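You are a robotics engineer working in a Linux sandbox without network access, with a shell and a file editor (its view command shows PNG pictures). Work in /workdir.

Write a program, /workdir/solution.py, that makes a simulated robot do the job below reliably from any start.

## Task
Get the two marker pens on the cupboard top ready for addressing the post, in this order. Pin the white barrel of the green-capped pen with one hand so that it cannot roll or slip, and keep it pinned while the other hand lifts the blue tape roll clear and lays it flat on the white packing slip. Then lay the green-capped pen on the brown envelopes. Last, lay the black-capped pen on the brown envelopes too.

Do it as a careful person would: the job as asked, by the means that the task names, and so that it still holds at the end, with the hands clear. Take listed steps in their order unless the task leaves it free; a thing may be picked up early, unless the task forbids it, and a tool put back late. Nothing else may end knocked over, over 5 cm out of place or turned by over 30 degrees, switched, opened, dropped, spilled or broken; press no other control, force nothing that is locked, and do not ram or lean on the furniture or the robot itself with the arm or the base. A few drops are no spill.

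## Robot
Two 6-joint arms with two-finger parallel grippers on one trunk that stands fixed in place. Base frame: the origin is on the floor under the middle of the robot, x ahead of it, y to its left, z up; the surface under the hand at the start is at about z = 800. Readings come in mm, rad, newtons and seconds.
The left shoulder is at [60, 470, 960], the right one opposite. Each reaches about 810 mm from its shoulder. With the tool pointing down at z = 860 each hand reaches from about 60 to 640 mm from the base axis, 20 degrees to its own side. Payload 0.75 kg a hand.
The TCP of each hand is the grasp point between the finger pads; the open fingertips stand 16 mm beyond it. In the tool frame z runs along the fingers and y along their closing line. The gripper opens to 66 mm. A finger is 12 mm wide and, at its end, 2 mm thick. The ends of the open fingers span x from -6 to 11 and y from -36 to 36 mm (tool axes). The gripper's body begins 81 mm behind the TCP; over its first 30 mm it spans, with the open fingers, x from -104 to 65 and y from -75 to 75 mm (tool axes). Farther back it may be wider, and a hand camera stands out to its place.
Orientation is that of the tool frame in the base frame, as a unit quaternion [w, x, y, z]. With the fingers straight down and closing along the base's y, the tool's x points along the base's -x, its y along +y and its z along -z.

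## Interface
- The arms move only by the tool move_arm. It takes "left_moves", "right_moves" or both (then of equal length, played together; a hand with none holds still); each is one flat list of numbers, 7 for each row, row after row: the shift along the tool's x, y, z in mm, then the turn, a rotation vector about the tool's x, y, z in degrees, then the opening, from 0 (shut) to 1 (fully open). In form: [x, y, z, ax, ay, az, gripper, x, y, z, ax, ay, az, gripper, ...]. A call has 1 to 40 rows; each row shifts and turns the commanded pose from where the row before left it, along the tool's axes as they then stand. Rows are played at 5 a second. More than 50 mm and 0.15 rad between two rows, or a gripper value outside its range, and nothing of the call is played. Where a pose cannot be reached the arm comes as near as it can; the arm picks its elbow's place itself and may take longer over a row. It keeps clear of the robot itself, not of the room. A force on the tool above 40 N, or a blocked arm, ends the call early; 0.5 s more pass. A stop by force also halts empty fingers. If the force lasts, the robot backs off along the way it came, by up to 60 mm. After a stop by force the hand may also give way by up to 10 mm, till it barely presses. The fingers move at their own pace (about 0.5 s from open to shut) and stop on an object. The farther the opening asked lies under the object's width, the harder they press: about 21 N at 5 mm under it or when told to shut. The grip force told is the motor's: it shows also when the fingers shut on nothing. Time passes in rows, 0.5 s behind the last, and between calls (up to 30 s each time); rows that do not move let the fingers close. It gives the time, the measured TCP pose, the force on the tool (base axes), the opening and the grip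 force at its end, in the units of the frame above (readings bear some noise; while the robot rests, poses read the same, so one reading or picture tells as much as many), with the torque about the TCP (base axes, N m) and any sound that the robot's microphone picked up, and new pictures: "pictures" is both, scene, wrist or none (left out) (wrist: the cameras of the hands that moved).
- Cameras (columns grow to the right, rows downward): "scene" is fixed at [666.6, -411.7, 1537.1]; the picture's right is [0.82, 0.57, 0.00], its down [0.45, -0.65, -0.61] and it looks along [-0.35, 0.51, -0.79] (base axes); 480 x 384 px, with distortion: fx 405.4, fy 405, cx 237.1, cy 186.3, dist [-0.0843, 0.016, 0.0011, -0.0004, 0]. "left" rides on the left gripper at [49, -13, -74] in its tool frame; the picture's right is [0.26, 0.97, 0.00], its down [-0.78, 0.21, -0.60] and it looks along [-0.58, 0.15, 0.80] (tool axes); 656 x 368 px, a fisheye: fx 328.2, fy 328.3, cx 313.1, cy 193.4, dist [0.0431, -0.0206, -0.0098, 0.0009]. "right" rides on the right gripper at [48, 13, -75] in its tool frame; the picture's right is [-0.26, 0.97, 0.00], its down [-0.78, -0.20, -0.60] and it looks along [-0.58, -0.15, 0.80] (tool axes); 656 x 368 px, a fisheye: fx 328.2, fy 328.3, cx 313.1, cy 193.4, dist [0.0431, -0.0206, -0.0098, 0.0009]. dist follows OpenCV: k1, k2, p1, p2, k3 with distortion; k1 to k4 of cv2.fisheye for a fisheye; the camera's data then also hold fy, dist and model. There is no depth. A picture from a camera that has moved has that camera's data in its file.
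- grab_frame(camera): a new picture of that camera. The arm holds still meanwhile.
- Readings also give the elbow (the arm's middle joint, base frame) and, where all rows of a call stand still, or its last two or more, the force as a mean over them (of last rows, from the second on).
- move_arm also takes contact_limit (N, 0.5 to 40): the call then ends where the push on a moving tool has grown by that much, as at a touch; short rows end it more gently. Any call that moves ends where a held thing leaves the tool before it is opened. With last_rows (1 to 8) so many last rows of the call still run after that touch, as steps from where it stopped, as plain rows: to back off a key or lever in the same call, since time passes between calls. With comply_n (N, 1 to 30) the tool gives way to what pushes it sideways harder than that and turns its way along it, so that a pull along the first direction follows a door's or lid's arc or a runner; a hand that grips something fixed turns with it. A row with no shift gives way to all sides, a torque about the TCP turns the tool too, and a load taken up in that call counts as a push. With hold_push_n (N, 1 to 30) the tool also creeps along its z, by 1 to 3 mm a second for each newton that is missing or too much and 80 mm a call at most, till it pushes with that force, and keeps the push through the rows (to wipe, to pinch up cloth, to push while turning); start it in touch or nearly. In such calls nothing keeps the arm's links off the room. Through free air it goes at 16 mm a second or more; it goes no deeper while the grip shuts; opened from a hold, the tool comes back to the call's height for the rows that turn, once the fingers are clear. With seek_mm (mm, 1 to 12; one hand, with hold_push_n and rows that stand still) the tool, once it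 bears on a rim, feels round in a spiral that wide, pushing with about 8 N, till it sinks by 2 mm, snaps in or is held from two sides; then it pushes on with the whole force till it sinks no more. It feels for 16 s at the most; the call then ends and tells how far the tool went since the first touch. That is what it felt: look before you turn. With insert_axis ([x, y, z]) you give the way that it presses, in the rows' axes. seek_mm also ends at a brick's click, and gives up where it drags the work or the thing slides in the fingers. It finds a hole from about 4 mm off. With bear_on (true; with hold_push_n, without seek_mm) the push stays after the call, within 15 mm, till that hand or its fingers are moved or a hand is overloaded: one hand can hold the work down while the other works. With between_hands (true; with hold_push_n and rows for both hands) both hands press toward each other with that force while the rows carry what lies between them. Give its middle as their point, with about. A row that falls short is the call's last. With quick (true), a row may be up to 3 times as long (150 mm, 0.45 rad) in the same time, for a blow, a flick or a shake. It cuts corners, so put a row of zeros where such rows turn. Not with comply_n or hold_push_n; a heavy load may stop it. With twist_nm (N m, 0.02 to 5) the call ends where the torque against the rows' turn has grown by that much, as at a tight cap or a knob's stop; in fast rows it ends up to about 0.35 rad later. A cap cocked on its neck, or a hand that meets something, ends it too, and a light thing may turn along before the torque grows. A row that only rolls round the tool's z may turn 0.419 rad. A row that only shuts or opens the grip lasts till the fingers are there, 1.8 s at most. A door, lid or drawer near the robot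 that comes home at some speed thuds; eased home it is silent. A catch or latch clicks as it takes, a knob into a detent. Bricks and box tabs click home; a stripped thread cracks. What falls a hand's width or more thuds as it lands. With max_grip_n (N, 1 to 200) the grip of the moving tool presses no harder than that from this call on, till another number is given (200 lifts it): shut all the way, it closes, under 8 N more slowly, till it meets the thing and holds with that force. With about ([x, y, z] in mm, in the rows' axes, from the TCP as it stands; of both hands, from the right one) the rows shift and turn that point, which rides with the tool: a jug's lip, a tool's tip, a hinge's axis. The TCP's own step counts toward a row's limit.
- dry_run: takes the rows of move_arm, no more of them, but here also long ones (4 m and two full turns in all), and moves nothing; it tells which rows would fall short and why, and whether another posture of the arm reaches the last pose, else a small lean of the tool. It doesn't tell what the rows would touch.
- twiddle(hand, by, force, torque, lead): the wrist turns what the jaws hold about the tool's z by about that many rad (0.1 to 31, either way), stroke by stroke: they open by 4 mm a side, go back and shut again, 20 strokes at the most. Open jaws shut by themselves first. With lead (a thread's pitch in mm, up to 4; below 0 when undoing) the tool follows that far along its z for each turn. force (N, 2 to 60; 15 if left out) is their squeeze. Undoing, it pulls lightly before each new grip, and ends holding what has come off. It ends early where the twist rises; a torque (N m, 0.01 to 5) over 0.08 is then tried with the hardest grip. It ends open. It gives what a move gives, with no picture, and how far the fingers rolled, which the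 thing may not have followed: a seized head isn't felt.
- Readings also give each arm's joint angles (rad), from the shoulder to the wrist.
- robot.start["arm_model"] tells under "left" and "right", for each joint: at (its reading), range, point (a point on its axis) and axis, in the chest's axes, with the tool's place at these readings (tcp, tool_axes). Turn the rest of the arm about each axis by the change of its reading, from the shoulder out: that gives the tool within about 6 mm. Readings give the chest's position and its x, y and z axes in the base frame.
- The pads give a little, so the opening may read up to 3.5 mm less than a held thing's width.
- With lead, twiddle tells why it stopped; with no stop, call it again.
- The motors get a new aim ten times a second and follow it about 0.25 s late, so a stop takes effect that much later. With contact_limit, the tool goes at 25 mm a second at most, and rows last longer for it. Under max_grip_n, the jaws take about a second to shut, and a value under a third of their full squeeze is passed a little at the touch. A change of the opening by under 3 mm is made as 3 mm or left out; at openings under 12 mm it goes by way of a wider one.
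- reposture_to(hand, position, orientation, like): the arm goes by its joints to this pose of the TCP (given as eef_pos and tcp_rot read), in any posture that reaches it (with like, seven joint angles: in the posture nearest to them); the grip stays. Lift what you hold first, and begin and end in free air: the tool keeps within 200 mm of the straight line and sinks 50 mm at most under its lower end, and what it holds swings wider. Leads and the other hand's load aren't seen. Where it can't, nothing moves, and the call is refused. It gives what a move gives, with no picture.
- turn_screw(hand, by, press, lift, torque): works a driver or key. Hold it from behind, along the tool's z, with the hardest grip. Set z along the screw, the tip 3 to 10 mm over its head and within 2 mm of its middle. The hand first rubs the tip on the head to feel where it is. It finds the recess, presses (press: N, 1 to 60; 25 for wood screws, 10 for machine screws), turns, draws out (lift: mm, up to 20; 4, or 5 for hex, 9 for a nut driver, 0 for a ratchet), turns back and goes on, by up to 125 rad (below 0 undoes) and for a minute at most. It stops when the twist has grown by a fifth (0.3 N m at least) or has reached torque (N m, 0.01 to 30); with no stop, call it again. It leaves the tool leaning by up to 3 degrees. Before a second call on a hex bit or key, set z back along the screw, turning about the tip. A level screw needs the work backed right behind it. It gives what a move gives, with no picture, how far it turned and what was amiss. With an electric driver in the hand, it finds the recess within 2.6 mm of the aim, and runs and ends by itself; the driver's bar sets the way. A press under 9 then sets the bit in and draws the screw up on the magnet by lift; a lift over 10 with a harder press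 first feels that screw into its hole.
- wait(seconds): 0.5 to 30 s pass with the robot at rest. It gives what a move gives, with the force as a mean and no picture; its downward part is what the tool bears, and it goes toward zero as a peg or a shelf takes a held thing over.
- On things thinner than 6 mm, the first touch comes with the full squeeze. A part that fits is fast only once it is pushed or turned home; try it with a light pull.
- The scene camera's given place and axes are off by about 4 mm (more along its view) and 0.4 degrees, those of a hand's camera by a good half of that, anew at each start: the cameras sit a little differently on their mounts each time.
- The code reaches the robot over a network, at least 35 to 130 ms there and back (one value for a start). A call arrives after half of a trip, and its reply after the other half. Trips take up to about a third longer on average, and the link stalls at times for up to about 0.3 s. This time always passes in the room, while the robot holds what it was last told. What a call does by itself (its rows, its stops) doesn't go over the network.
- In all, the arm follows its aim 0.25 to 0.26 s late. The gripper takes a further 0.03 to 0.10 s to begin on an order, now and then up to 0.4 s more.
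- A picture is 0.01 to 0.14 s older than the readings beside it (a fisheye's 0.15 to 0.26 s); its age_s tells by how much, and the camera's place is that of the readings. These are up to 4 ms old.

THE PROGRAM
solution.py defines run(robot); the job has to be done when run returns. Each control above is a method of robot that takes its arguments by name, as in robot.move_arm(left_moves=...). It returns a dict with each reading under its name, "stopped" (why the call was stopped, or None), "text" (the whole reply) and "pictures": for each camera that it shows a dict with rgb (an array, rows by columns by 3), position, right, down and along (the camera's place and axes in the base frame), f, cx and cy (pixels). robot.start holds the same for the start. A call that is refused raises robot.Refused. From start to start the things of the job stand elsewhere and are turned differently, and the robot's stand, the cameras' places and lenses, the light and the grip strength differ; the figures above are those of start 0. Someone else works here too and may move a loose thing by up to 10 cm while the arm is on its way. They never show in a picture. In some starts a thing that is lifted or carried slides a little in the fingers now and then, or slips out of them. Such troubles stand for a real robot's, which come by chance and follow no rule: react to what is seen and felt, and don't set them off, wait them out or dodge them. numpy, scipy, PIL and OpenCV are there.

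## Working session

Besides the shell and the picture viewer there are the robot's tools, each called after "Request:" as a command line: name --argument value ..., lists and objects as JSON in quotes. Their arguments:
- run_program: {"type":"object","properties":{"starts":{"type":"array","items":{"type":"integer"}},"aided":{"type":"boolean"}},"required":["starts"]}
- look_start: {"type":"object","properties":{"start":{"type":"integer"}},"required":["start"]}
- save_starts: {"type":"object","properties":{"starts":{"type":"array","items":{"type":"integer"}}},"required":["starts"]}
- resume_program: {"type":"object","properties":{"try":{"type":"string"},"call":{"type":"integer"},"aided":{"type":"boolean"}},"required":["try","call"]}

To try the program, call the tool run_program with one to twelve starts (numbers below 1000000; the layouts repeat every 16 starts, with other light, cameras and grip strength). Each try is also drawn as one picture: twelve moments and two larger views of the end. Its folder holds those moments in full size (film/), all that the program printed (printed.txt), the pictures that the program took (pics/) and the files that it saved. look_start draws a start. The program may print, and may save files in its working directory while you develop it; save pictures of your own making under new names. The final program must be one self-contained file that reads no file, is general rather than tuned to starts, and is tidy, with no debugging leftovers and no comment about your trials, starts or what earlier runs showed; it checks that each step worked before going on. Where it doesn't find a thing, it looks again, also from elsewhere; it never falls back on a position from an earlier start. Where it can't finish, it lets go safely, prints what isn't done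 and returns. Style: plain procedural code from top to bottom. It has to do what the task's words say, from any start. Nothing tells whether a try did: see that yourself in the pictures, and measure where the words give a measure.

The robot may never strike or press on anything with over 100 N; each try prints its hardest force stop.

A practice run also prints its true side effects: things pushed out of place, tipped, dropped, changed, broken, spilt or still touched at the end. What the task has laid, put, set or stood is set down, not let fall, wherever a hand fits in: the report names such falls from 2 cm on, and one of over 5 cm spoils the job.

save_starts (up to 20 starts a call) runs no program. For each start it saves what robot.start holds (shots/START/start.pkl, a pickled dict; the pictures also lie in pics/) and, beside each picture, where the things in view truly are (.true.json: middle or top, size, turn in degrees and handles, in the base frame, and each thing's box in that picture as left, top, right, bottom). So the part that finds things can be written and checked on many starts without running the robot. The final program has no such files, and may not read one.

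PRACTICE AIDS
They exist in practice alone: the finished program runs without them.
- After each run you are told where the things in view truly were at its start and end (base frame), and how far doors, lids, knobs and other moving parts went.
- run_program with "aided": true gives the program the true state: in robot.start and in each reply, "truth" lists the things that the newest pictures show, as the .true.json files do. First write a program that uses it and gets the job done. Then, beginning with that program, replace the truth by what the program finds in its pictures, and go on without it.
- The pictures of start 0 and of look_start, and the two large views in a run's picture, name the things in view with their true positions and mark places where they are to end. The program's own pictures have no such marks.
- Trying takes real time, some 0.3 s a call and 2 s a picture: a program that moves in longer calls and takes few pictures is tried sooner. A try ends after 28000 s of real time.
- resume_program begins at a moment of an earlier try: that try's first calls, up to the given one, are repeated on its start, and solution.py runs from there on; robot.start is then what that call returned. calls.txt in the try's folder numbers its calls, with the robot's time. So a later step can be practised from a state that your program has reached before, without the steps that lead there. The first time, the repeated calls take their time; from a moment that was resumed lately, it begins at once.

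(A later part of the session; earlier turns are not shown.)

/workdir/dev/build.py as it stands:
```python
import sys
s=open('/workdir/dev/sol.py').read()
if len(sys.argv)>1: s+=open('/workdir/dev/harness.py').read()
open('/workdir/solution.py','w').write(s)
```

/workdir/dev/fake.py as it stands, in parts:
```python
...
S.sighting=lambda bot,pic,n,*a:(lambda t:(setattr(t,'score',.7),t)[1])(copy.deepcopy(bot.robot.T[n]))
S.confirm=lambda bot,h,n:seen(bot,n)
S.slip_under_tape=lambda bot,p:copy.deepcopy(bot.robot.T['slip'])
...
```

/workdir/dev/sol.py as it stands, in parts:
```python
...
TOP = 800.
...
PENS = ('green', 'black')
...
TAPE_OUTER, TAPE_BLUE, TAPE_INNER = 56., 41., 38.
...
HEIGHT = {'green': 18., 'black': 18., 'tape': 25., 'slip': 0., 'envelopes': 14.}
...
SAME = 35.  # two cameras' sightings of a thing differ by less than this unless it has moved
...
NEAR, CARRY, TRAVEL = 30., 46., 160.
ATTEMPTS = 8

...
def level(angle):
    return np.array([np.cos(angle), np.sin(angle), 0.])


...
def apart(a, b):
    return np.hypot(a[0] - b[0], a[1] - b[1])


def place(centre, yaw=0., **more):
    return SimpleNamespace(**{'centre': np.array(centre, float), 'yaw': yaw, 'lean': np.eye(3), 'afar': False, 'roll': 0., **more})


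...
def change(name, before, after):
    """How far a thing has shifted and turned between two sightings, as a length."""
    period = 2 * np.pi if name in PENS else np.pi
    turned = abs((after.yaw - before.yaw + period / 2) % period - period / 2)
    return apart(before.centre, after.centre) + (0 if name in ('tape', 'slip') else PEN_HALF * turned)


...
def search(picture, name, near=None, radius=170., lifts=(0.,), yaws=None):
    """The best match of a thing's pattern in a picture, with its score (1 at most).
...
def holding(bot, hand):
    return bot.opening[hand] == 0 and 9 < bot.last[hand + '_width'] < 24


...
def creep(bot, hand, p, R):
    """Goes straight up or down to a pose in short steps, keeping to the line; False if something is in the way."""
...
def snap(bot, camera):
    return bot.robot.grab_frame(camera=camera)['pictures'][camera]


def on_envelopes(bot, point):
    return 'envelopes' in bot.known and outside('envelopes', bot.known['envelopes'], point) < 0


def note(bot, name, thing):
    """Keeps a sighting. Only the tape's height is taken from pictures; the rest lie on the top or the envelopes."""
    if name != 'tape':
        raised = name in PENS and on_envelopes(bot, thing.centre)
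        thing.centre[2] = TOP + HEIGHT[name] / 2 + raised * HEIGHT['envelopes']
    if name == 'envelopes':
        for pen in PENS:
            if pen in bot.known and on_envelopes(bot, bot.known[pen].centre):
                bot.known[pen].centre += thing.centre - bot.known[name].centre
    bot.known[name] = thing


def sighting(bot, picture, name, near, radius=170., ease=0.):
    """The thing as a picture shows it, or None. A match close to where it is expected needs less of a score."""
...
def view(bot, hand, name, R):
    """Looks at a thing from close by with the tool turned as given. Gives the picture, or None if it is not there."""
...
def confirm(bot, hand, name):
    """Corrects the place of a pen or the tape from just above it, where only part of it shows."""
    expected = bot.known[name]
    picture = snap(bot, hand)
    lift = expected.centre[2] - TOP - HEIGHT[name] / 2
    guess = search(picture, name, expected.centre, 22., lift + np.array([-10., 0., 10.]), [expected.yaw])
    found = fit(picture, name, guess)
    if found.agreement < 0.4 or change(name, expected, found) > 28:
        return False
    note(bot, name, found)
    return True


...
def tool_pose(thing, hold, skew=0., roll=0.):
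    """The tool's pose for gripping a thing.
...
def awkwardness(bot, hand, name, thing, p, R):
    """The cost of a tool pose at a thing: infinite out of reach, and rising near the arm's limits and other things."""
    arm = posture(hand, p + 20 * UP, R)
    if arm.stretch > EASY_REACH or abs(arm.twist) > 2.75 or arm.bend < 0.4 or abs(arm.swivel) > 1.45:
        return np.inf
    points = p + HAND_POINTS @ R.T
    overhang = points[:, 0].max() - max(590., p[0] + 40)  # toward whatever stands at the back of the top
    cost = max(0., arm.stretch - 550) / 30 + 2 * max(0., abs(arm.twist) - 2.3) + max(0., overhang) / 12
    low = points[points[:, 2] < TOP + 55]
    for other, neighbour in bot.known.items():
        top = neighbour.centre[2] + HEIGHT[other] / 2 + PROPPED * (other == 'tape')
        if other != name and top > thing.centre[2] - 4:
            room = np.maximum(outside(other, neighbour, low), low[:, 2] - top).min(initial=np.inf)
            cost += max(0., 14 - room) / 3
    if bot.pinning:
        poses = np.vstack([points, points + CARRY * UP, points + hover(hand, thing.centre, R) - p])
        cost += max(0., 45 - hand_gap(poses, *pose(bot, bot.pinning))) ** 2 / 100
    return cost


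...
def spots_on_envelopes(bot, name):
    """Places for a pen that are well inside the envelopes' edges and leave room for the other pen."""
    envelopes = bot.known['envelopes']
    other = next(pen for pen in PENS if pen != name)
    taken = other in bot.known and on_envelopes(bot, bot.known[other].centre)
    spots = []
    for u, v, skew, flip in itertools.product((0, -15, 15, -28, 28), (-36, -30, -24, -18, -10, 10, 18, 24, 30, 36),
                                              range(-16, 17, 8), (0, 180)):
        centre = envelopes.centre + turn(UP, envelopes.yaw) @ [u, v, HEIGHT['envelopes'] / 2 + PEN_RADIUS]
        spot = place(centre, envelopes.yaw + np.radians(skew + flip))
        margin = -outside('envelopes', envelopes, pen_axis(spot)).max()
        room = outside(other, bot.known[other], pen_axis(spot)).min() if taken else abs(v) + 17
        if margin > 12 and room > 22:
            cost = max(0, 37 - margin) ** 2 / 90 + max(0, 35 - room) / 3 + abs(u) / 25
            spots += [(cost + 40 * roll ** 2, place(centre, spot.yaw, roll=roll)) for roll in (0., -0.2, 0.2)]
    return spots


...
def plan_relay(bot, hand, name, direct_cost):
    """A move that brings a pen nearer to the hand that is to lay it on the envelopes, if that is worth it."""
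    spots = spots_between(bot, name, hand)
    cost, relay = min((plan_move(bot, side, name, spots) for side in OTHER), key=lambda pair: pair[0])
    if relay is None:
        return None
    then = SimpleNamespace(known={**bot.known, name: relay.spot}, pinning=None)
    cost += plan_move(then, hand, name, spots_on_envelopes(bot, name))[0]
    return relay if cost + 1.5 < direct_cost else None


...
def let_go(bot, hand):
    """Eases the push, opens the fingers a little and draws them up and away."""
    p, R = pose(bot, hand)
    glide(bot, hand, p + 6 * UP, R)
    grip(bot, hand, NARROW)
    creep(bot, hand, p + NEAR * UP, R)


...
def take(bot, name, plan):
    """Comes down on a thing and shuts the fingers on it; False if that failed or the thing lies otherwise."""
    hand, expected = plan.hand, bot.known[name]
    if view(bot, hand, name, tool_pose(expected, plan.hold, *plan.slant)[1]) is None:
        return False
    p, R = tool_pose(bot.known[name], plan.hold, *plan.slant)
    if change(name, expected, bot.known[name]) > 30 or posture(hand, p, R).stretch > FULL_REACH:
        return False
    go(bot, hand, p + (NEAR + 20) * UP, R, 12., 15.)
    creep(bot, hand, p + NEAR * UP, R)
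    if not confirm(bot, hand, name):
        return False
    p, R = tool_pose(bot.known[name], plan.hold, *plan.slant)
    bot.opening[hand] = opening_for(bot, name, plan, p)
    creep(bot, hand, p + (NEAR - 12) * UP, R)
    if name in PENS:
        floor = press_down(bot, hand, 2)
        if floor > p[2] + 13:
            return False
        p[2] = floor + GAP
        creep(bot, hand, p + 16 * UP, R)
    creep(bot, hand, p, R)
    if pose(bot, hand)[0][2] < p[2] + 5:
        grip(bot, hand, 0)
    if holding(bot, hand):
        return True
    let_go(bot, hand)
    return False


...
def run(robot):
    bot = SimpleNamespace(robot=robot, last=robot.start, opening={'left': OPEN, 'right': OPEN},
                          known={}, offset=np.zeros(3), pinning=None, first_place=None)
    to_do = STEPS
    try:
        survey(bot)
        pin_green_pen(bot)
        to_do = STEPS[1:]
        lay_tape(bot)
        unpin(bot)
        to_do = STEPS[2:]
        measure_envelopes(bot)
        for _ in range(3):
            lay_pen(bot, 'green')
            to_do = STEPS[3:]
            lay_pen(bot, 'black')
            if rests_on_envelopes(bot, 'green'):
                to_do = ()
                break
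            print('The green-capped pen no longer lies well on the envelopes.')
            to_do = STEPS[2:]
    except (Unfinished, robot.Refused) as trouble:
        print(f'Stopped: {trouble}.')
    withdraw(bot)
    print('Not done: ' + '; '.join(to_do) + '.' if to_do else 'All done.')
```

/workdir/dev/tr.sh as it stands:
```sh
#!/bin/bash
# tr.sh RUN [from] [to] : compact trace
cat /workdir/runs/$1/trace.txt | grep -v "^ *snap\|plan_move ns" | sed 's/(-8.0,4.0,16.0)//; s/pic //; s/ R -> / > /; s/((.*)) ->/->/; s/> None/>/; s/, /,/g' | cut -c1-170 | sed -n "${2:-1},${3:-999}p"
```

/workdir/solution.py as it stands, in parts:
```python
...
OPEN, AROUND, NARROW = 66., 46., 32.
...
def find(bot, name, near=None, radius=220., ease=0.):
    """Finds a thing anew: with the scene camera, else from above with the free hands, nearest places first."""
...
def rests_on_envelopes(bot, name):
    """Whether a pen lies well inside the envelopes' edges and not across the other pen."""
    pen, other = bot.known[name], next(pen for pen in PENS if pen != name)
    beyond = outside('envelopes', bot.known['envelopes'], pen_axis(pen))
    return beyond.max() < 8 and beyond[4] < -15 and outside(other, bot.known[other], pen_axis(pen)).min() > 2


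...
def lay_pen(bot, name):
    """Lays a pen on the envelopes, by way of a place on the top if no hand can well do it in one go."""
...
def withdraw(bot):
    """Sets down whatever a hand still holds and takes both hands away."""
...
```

View /workdir/dev/v.png

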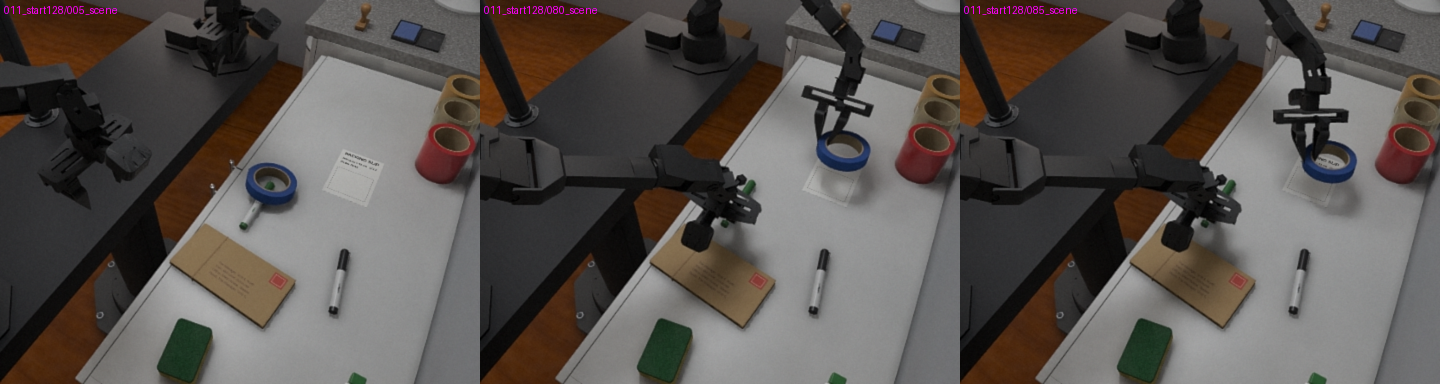

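```bash
cd /workdir/dev; cp sol.py sol_v4.py; python - <<'EOF'
s=open('sol.py').read()
def rep(a,b):
    global s
    assert s.count(a)==1,a
    s=s.replace(a,b)
rep('''    expected = bot.known[name]
    found = sighting(bot, snap(bot, 'scene'), name, expected.centre, 130., 0.1)
    if found and change(name, expected, found) > (14 if expected.afar and found.score > 0.6 else 30):
''','''    expected, picture = bot.known[name], snap(bot, 'scene')
    unmoved = search(picture, name, expected.centre - bot.offset, 12. if expected.afar else 28.,
                     yaws=expected.yaw + np.radians([-8, -4, 0, 4, 8]))
    found = sighting(bot, picture, name, expected.centre, 130., 0.1)
    if found and found.score > unmoved.score + 0.12:
''')
rep('''    """Keeps a sighting. Only the tape's height is taken from pictures; the rest lie on the top or the envelopes."""
    if name != 'tape':
        raised = name in PENS and on_envelopes(bot, thing.centre)
        thing.centre[2] = TOP + HEIGHT[name] / 2 + raised * HEIGHT['envelopes']
''','''    """Keeps a sighting. Its height follows from what the thing rests on, which is surer than a picture's depth."""
    if name != 'tape':
        raised = name in PENS and on_envelopes(bot, thing.centre)
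        thing.centre[2] = TOP + HEIGHT[name] / 2 + raised * HEIGHT['envelopes']
    elif not thing.afar:
        thing.centre[2] = TOP + HEIGHT[name] / 2 + TAPE_OUTER * np.hypot(*thing.lean[:2, 2])
''')
rep('''            cost += max(0., 14 - room) / 3
''','''            cost += max(0., (5 if other in PENS else 14) - room) / 3
    for centre, axes in bot.failed_grips:
        if apart(centre, thing.centre) < SAME:
            cost += 3 * max(0., np.trace(axes.T @ R) - 2)
''')
rep('''    """The cost of a tool pose at a thing: infinite out of reach, and rising near the arm's limits and other things."""
''','''    """The cost of a tool pose at a thing, infinite out of reach.

    It rises near the arm's limits, near other things and the pinning hand, and near a pose that has just failed.
    """
''')
rep('''    """Places for a pen that are well inside the envelopes' edges and leave room for the other pen."""
''','''    """Places for a pen that are well inside the envelopes' edges and leave room for the other pen.

    The first pen goes to the far side by preference, so that the second need not be carried over it.
    """
''')
rep('''    spots = []
    for u, v, skew, flip in''','''    near_side = (bot.first_place - envelopes.centre) @ level(envelopes.yaw + np.pi / 2)
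    spots = []
    for u, v, skew, flip in''')
rep('''            cost = max(0, 37 - margin) ** 2 / 90 + max(0, 35 - room) / 3 + abs(u) / 25
''','''            cost = max(0, 37 - margin) ** 2 / 70 + max(0, 32 - room) / 3 + abs(u) / 25
            cost += not taken and v * near_side > 0
''')
rep('''    then = SimpleNamespace(known={**bot.known, name: relay.spot}, pinning=None)
''','''    then = SimpleNamespace(known={**bot.known, name: relay.spot}, pinning=None, failed_grips=[])
''')
rep('''    if view(bot, hand, name, tool_pose(expected, plan.hold, *plan.slant)[1]) is None:
        return False
''','''    _, R = tool_pose(expected, plan.hold, *plan.slant)
    bot.failed_grips.append((expected.centre, R))
    if view(bot, hand, name, R) is None:
        return False
''')
rep('''    if not confirm(bot, hand, name):
        return False
''','''    if not confirm(bot, hand, name):
        view(bot, hand, name, R)
        return False
''')
rep('''    if holding(bot, hand):
        return True
    let_go(bot, hand)
''','''    if holding(bot, hand):
        bot.failed_grips.clear()
        return True
    let_go(bot, hand)
''')
rep("known={}, offset=np.zeros(3), pinning=None, first_place=None)","known={}, offset=np.zeros(3), pinning=None, first_place=None, failed_grips=[])")
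rep("ATTEMPTS = 8","ATTEMPTS = 10")
open('sol.py','w').write(s)
s=open('fake.py').read()
s=s.replace("S.confirm=lambda","S.search=lambda *a,**k:S.place(S.UP,score=.7)\nS.confirm=lambda")
open('fake.py','w').write(s)
EOF
time python fake.py | cut -c1-260
```

```text
(0, None)  n150 4s gR(p20 s0 r0 o34 d526 t2.3 tL(p-3 s0 r-11 o45 d440 t2.3>1.9)>2.3) gR(p20 s-0 r0 o2 d554 t2.4>0.7 m39) bR(p-39 s30 r6 o14 d582 t-1.0>1.8 m33)  
(1, None)  n194 6s gR(p30 s0 r0 o34 d570 t2.2 tL(p-5 s0 r-9 o45 d443 t2.2>1.7)>2.2) gR(p-30 s10 r0 o13 d579 t-0.7>1.2 m39) bL(p36 s-10 r6 o1 d583 t-2.0>-1.6) bR(p-30 s0 r0 o2 d563 t-0.7>1.1 m33)  {'table': (15.06, 124)}
(2, None)  n186 4s gR(p20 s-0 r0 o34 d526 t2.3 tL(p-3 s0 r-11 o45 d440 t2.3>2.1)>2.3) gR(p-20 s0 r0 o2 d558 t-0.8>0.9 m39) bL(p29 s-10 r6 o14 d582 t-1.9>-2.2) bR(p10 s-0 r0 o1 d559 t2.2>0.6 m33)  
(3, None)  n191 3s gR(p20 s-0 r0 o34 d526 t2.3 tL(p-3 s0 r11 o45 d461 t-0.3>-0.2)>2.3) gR(p-20 s0 r0 o2 d558 t-0.8>0.9 m39) bL(p29 s0 r0 o2 d577 t2.3>2.1) bR(p10 s-0 r-0 o1 d548 t-1.7>-2.4 m33)  
(4, None)  n192 5s gR(p20 s0 r0 o34 d526 t2.3 tL(p-3 s0 r-11 o45 d440 t2.3>2.2)>2.3) gR(p-20 s0 r0 o2 d558 t-0.8>0.4 m39) bL(p29 s10 r-6 o1 d573 t1.8>1.8) bR(p-10 s0 r0 o1 d539 t1.0>0.4 m33)  
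(5, None)  n144 1s gR(p20 s0 r0 o34 d489 t2.2 tL(p-3 s0 r-11 o45 d474 t2.2>2.3)>2.2) gR(p10 s-0 r0 o1 d544 t2.4>0.7 m39) bR(p29 s0 r0 o2 d570 t-2.6>-1.7 m33)  
(6, None)  n148 2s gR(p20 s0 r0 o34 d489 t2.2 tL(p-3 s0 r-11 o45 d474 t2.2>1.2)>2.2) gR(p-10 s-0 r0 o1 d547 t-0.7>0.7 m39) bR(p-30 s0 r6 o1 d543 t-0.6>1.2 m33)  
(7, None)  n148 5s gR(p20 s0 r0 o34 d526 t2.3 tL(p-3 s0 r-11 o45 d440 t2.3>1.2)>2.3) gR(p-20 s0 r0 o2 d558 t-0.8>1.0 m39) bR(p-30 s10 r0 o43 d580 t-0.4>1.4 m33)  
(8, None)  n187 4s gR(p20 s-0 r0 o34 d526 t2.3 tL(p-3 s0 r-11 o45 d440 t2.3>2.2)>2.3) gR(p-20 s0 r0 o2 d558 t-0.8>1.0 m39) bL(p36 s-10 r0 o28 d573 t2.5>1.8) bR(p10 s-0 r-0 o1 d548 t-1.7>-2.3 m33)  {'table': (15.88, 118)}
(9, None)  n146 6s gR(p20 s0 r-0 o34 d465 t1.9 tL(p-3 s0 r-11 o45 d581 t2.1>2.3)>1.9) gR(p-20 s0 r0 o2 d488 t-1.2>0.3 m39) bR(p36 s-10 r6 o29 d584 t-2.1>-1.7 m34)  {'twist': (0.14, 144), 'table': (15.06, 117)}
(10, None)  n148 6s gR(p20 s0 r-0 o34 d465 t1.9 tL(p-3 s0 r-11 o45 d581 t2.1>1.9)>1.9) gR(p-20 s0 r0 o2 d488 t-1.2>0.3 m39) bR(p-39 s0 r6 o1 d577 t-0.7>1.5 m33)  
(11, None)  n189 7s gR(p20 s0 r0 o34 d489 t2.2 tL(p-3 s0 r-11 o45 d474 t2.2>2.2)>2.2) gR(p20 s0 r0 o2 d516 t2.2>2.3 m39) bL(p-30 s0 r0 o2 d533 t0.7>0.1) bR(p20 s0 r0 o2 d500 t1.6>2.2 m33)  
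(12, None)  n191 23s gR(p20 s-0 r-0 o34 d526 t2.3 tL(p-3 s0 r11 o45 d462 t-0.3>-0.2)>2.3) gR(p20 s-0 r-0 o2 d554 t2.4>1.7 m32) bL(p29 s10 r0 o2 d572 t2.1>2.2) bR(p10 s0 r0 o14 d552 t1.1>1.9 m39)  
(13, None)  n194 5s gR(p20 s0 r0 o34 d526 t2.3 tL(p-3 s0 r11 o45 d462 t-0.3>0.1)>2.3) gR(p-20 s0 r0 o2 d558 t-0.8>0.8 m39) bL(p10 s0 r6 o1 d554 t-1.9>-2.2) bR(p-20 s0 r0 o2 d551 t-0.6>0.9 m33)  
(14, None)  n189 4s gR(p20 s-0 r0 o34 d526 t2.3 tL(p-3 s0 r-11 o45 d440 t2.3>2.0)>2.3) gR(p-20 s-0 r0 o2 d558 t-0.8>1.0 m39) bL(p36 s-0 r0 o2 d583 t2.6>1.6) bR(p20 s0 r0 o2 d545 t-1.9>-2.1 m33)  {'table': (15.88, 120)}
(15, None)  n192 5s gR(p30 s0 r0 o34 d570 t2.2 tL(p-5 s0 r-9 o45 d443 t2.2>1.4)>2.2) gR(p-30 s10 r0 o13 d579 t-0.7>1.2 m39) bL(p29 s10 r-6 o1 d576 t2.1>1.9) bR(p29 s-10 r0 o2 d553 t-2.1>-2.0 m33)  
real	0m46.714s
user	1m26.626s
sys	0m0.215s
```

```bash
cd /workdir/dev; python build.py debug; cat >> ../solution.py <<'EOF'
def _run(robot):
    bot = SimpleNamespace(robot=robot, last=robot.start, opening={'left': OPEN, 'right': OPEN},
                          known={}, offset=np.zeros(3), pinning=None, first_place=np.array([400,39,809.]), failed_grips=[])
    for name in ('tape','envelopes'): find(bot,name)
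    find(bot,'green',bot.known['envelopes'].centre,100.)
    find(bot,'black',np.array([439,-151,800.]))
    lay_pen(bot,'black'); print(rests_on_envelopes(bot,'green')); withdraw(bot)
EOF
sed -n 268,274p ../runs/011_start131/calls.txt | cut -c1-150
```

```text
268 381.6 s move_arm
269 382.6 s move_arm
270 383.7 s move_arm
271 390.2 s move_arm
272 391.0 s move_arm
273 391.1 s grab_frame
274 392.9 s move_arm
```

Request:
resume_program --try "011_start131" --call 272

```text
start 131: the program ran to its end; ended at 601 s after 143 calls; force stops 0; side effects: none; picture: runs/012_start131/film.png
truly, at the start (base frame, mm): marker pen middle [400.0, 39.0, 809.0], turned 90.0 degrees; masking tape middle [400.0, 98.0, 823.0], turned -90.0 degrees; packing slip middle [432.0, 218.0, 800.0], turned -31.0 degrees; bundle of envelopes middle [456.0, -165.0, 807.0], turned 3.0 degrees; marker pen middle [573.0, 52.0, 809.0], turned -7.0 degrees; sponge middle [440.0, -300.0, 816.0]; right packing cupboard door middle [307.0, -153.0, 640.0], turned to 0.0 degrees (shut 0.0, open 108.0); spray bottle trigger middle [680.0, -303.0, 1025.0], turned to -0.0 degrees (shut 0.0, open 20.0); packing tape roll middle [720.0, 356.0, 872.0], turned -90.0 degrees; spray bottle middle [680.0, -340.0, 935.0], turned -90.0 degrees; left packing cupboard door middle [307.0, 393.0, 640.0], turned to 0.0 degrees (shut 0.0, open 108.0); packing tape roll middle [720.0, 356.0, 824.0], turned -90.0 degrees
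truly, at the end (base frame, mm): marker pen middle [439.0, -158.0, 822.0], turned 8.0 degrees; masking tape middle [436.0, 222.0, 813.0], turned -86.0 degrees; packing slip middle [432.0, 218.0, 800.0], turned -30.0 degrees; bundle of envelopes middle [455.0, -166.0, 807.0], turned 3.0 degrees; marker pen middle [456.0, -201.0, 822.0], turned -175.0 degrees; sponge middle [440.0, -300.0, 816.0]; right packing cupboard door middle [307.0, -153.0, 640.0], turned to 0.0 degrees (shut 0.0, open 108.0); left packing cupboard door middle [307.0, 393.0, 640.0], turned to 0.0 degrees (shut 0.0, open 108.0)
truly, parts that move: right packing cupboard door turns from 0 (shut) to 108 (open) degrees: 0 at the start, 0 to 0 on the way, 0 at the end; spray bottle trigger turns from 0 (shut) to 20 (open) degrees: -0 at the start, -0 to -0 on the way, -0 at the end; left packing cupboard door turns from 0 (shut) to 108 (open) degrees: 0 at the start, 0 to 0 on the way, 0 at the end
True
```

```bash
cd /workdir; dev/tr.sh 012_start131 | grep -v "creep\|grip "
```

```text
find tape {
 search tape None 220.0 (10.0) -> <[440,238,822] y0 s0.99> 
} find -> 
find envelopes {
 search envelopes None 220.0 (0.0) -> <[456,-144,807] y4 s0.66> 
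} find -> 
find green [456,-144,807] 100.0 {
 search green [456,-144,807] 100.0 (0.0) -> <[436,-162,809] y8 s0.84> 
} find -> 
find black [439,-151,800] {
 search black [439,-151,800] 220.0 (0.0) -> <[353,51,809] y200 s0.51> 
 travel right [371,-174,972] > @[370.4,-174.1,969.6] [221,-4,0] F[14,13,1] w66.0 t398 #8
 search black [439,-151,800] 220.0  -> <[343,-17,801] y124 s0.37> 
 search black [439,-151,800] 220.0 (0.0) -> <[353,51,809] y200 s0.51> 
 travel right [371,-196,972] > @[369.4,-194.9,973.6] [218,-4,0] F[14,12,3] w66.0 t403 #11
 search black [439,-151,800] 220.0  -> <[357,-37,801] y304 s0.43> 
 search black [439,-151,800] 220.0 (0.0) -> <[353,51,809] y200 s0.51> 
 travel right [375,-83,972] > @[375.8,-82.3,971.5] [228,-4,0] F[-12,-17,-5] w66.0 t409 #15
 search black [439,-151,800] 220.0  -> <[371,33,801] y196 s0.72> 
 fit black <[371,33,801] y196 s0.72> -> <[370,38,795] y194 a0.67> 
} find -> 
lay_pen black {
 plan_move right black -> (2.0,[right off0 turn180 pitch20 slant[0,0] <[454,-114,823] y184>])  (0s)
 take black [right off0 turn180 pitch20 slant[0,0] <[454,-114,823] y184>] {
  travel right [377,26,921] > @[377.4,25.6,920.7] [374,20,0] F[14,26,1] w66.0 t421 #20
  search black [370,38,809] 170.0  -> <[364,44,813] y196 s0.50> 
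  find black [370,38,809] {
   travel right [230,-200,1020] > @[230.5,-199.9,1019.3] [180,0,0] F[9,12,4] w66.0 t432 #24
   search black [370,38,809] 220.0 (0.0) -> <[354,54,809] y200 s0.52> 
   travel left [316,68,985] > @[316.7,66.9,984.6] [126,0,0] F[-11,17,-6] w65.5 t437 #28
   search black [370,38,809] 220.0  -> <[358,58,813] y196 s0.85> 
   fit black <[358,58,813] y196 s0.85> -> <[358,57,807] y195 a0.74> 
  } find -> 
 } take -> False 
 plan_move right black -> (3.1,[right off0 turn0 pitch-20 slant[0,0] <[454,-114,823] y184>])  (0s)
 travel left [230,200,1020] > @[228.2,201.2,1020.0] [180,0,0] F[9,-12,2] w65.5 t444 #32
 take black [right off0 turn0 pitch-20 slant[0,0] <[454,-114,823] y184>] {
  travel right [282,49,892] > @[282.6,49.1,891.3] [196,-21,0] F[9,24,-1] w66.0 t450 #36
  search black [358,57,809] 170.0  -> <[352,39,825] y192 s0.77> 
  fit black <[352,39,825] y192 s0.77> -> <[360,38,812] y193 a0.65> 
   search black [360,38,809] 22.0 [-10,0,10] (3.4) -> <[366,46,809] y193 s0.50> 
   fit black <[366,46,809] y193 s0.50> -> <[354,43,810] y194 a0.75> 
  confirm right black -> True 
  press_down right 2 -> 820.5 @[353.3,46.2,820.5] [195,-21,0] F[1,5,8] w46.3 t470 #47
 } take -> True 
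 bring black [right off0 turn0 pitch-20 slant[0,0] <[454,-114,823] y184>] envelopes {
  carry right [452,-114,871] > True @[452.3,-114.4,878.3] [184,-20,0] F[15,15,-3] w15.6 t495 #70
  has_moved envelopes {
   search envelopes [456,-144,807] 12.0 yaws=[0,0,0,0,0] -> <[456,-144,807] y4 s0.58> 
   search envelopes [456,-144,807] 130.0 (0.0) -> <[456,-144,807] y4 s0.58> 
  } has_moved -> False 
  press_down right 2 -> 837.8 @[452.9,-113.3,837.8] [184,-20,0] F[-3,-2,8] w15.6 t512 #80
 } bring -> True 
 check_envelopes right black {
  travel right [379,-134,929] > @[379.3,-132.5,928.9] [184,-1,0] F[-1,0,-8] w65.5 t522 #89
  search envelopes [456,-144,807] 170.0  -> <[458,-184,799] y0 s0.51> 
  search green [438,-202,823] 120.0  -> <[438,-168,825] y4 s0.96> 
  fit green <[438,-168,825] y4 s0.96> -> <[438,-170,820] y3 a0.82> 
  search black [456,-154,823] 120.0  -> <[454,-130,825] y184 s0.86> 
  fit black <[454,-130,825] y184 s0.86> -> <[457,-129,815] y184 a0.76> 
 } check_envelopes -> 
 rests_on_envelopes black -> False 
 plan_move right black -> (2.4,[right off0 turn0 pitch0 slant[0,0] <[457,-203,823] y180>])  (0s)
 take black [right off0 turn0 pitch0 slant[0,0] <[457,-203,823] y180>] {
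  travel right [413,-108,927] > @[413.1,-108.7,928.6] [184,0,0] F[-13,-13,-2] w65.5 t529 #92
  search black [457,-118,823] 170.0  -> <[457,-124,825] y184 s0.89> 
  fit black <[457,-124,825] y184 s0.89> -> <[455,-126,817] y183 a0.78> 
   search black [455,-126,823] 22.0 [4,14,24] (3.2) -> <[457,-116,823] y183 s0.61> 
   fit black <[457,-116,823] y183 s0.61> -> <[453,-117,820] y184 a0.78> 
  confirm right black -> True 
  press_down right 2 -> 830.5 @[456.8,-117.0,830.5] [184,0,0] F[2,1,6] w31.5 t546 #101
 } take -> True 
 bring black [right off0 turn0 pitch0 slant[0,0] <[457,-203,823] y180>] None {
  carry right [460,-203,867] > True @[458.5,-205.1,871.1] [180,0,0] F[-2,-1,-6] w15.6 t568 #121
  press_down right 2 -> 836.8 @[459.3,-203.1,836.8] [180,0,0] F[0,1,7] w15.6 t583 #129
 } bring -> True 
 check_envelopes right black {
  travel right [381,-158,929] > @[379.7,-158.6,928.5] [180,0,0] F[16,13,0] w65.5 t594 #139
  search envelopes [457,-173,807] 170.0  -> <[461,-183,799] y0 s0.59> 
  search green [441,-169,823] 120.0  -> <[441,-169,825] y4 s0.95> 
  fit green <[441,-169,825] y4 s0.95> -> <[441,-169,821] y3 a0.78> 
  search black [461,-213,823] 120.0  -> <[459,-215,825] y180 s0.79> 
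  fit black <[459,-215,825] y180 s0.79> -> <[460,-218,817] y179 a0.71> 
 } check_envelopes -> 
 rests_on_envelopes black -> True 
} lay_pen -> 
rests_on_envelopes green -> True 
withdraw  {
 travel right [230,-200,1020] > @[227.7,-201.3,1021.7] [180,0,0] F[6,13,4] w65.5 t601 #143
} withdraw -> 
```

```bash
cd /workdir/dev; python build.py debug; cat > sm.sh <<'EOF'
#!/bin/bash
# sm.sh PREFIX : anomalies per run
for r in /workdir/runs/$1*; do echo "== $(basename $r) $(grep -c '^ *take ' $r/trace.txt) takes; $(grep -o 'tape_miss -> .*' $r/trace.txt | tr '\n' ' ')"; grep -E "\} take -> False|\} bring -> False|rests_on_envelopes.*False|has_moved -> True|STOP|SOUND|confirm.*False|^ +find .*\{|creep.*-> False" $r/trace.txt | grep -v "^ find" | sed 's/, /,/g; s/^ */ /' | cut -c1-60 | tr '\n' '|'; echo; done
EOF
chmod +x sm.sh
```

```text
(no output)
```

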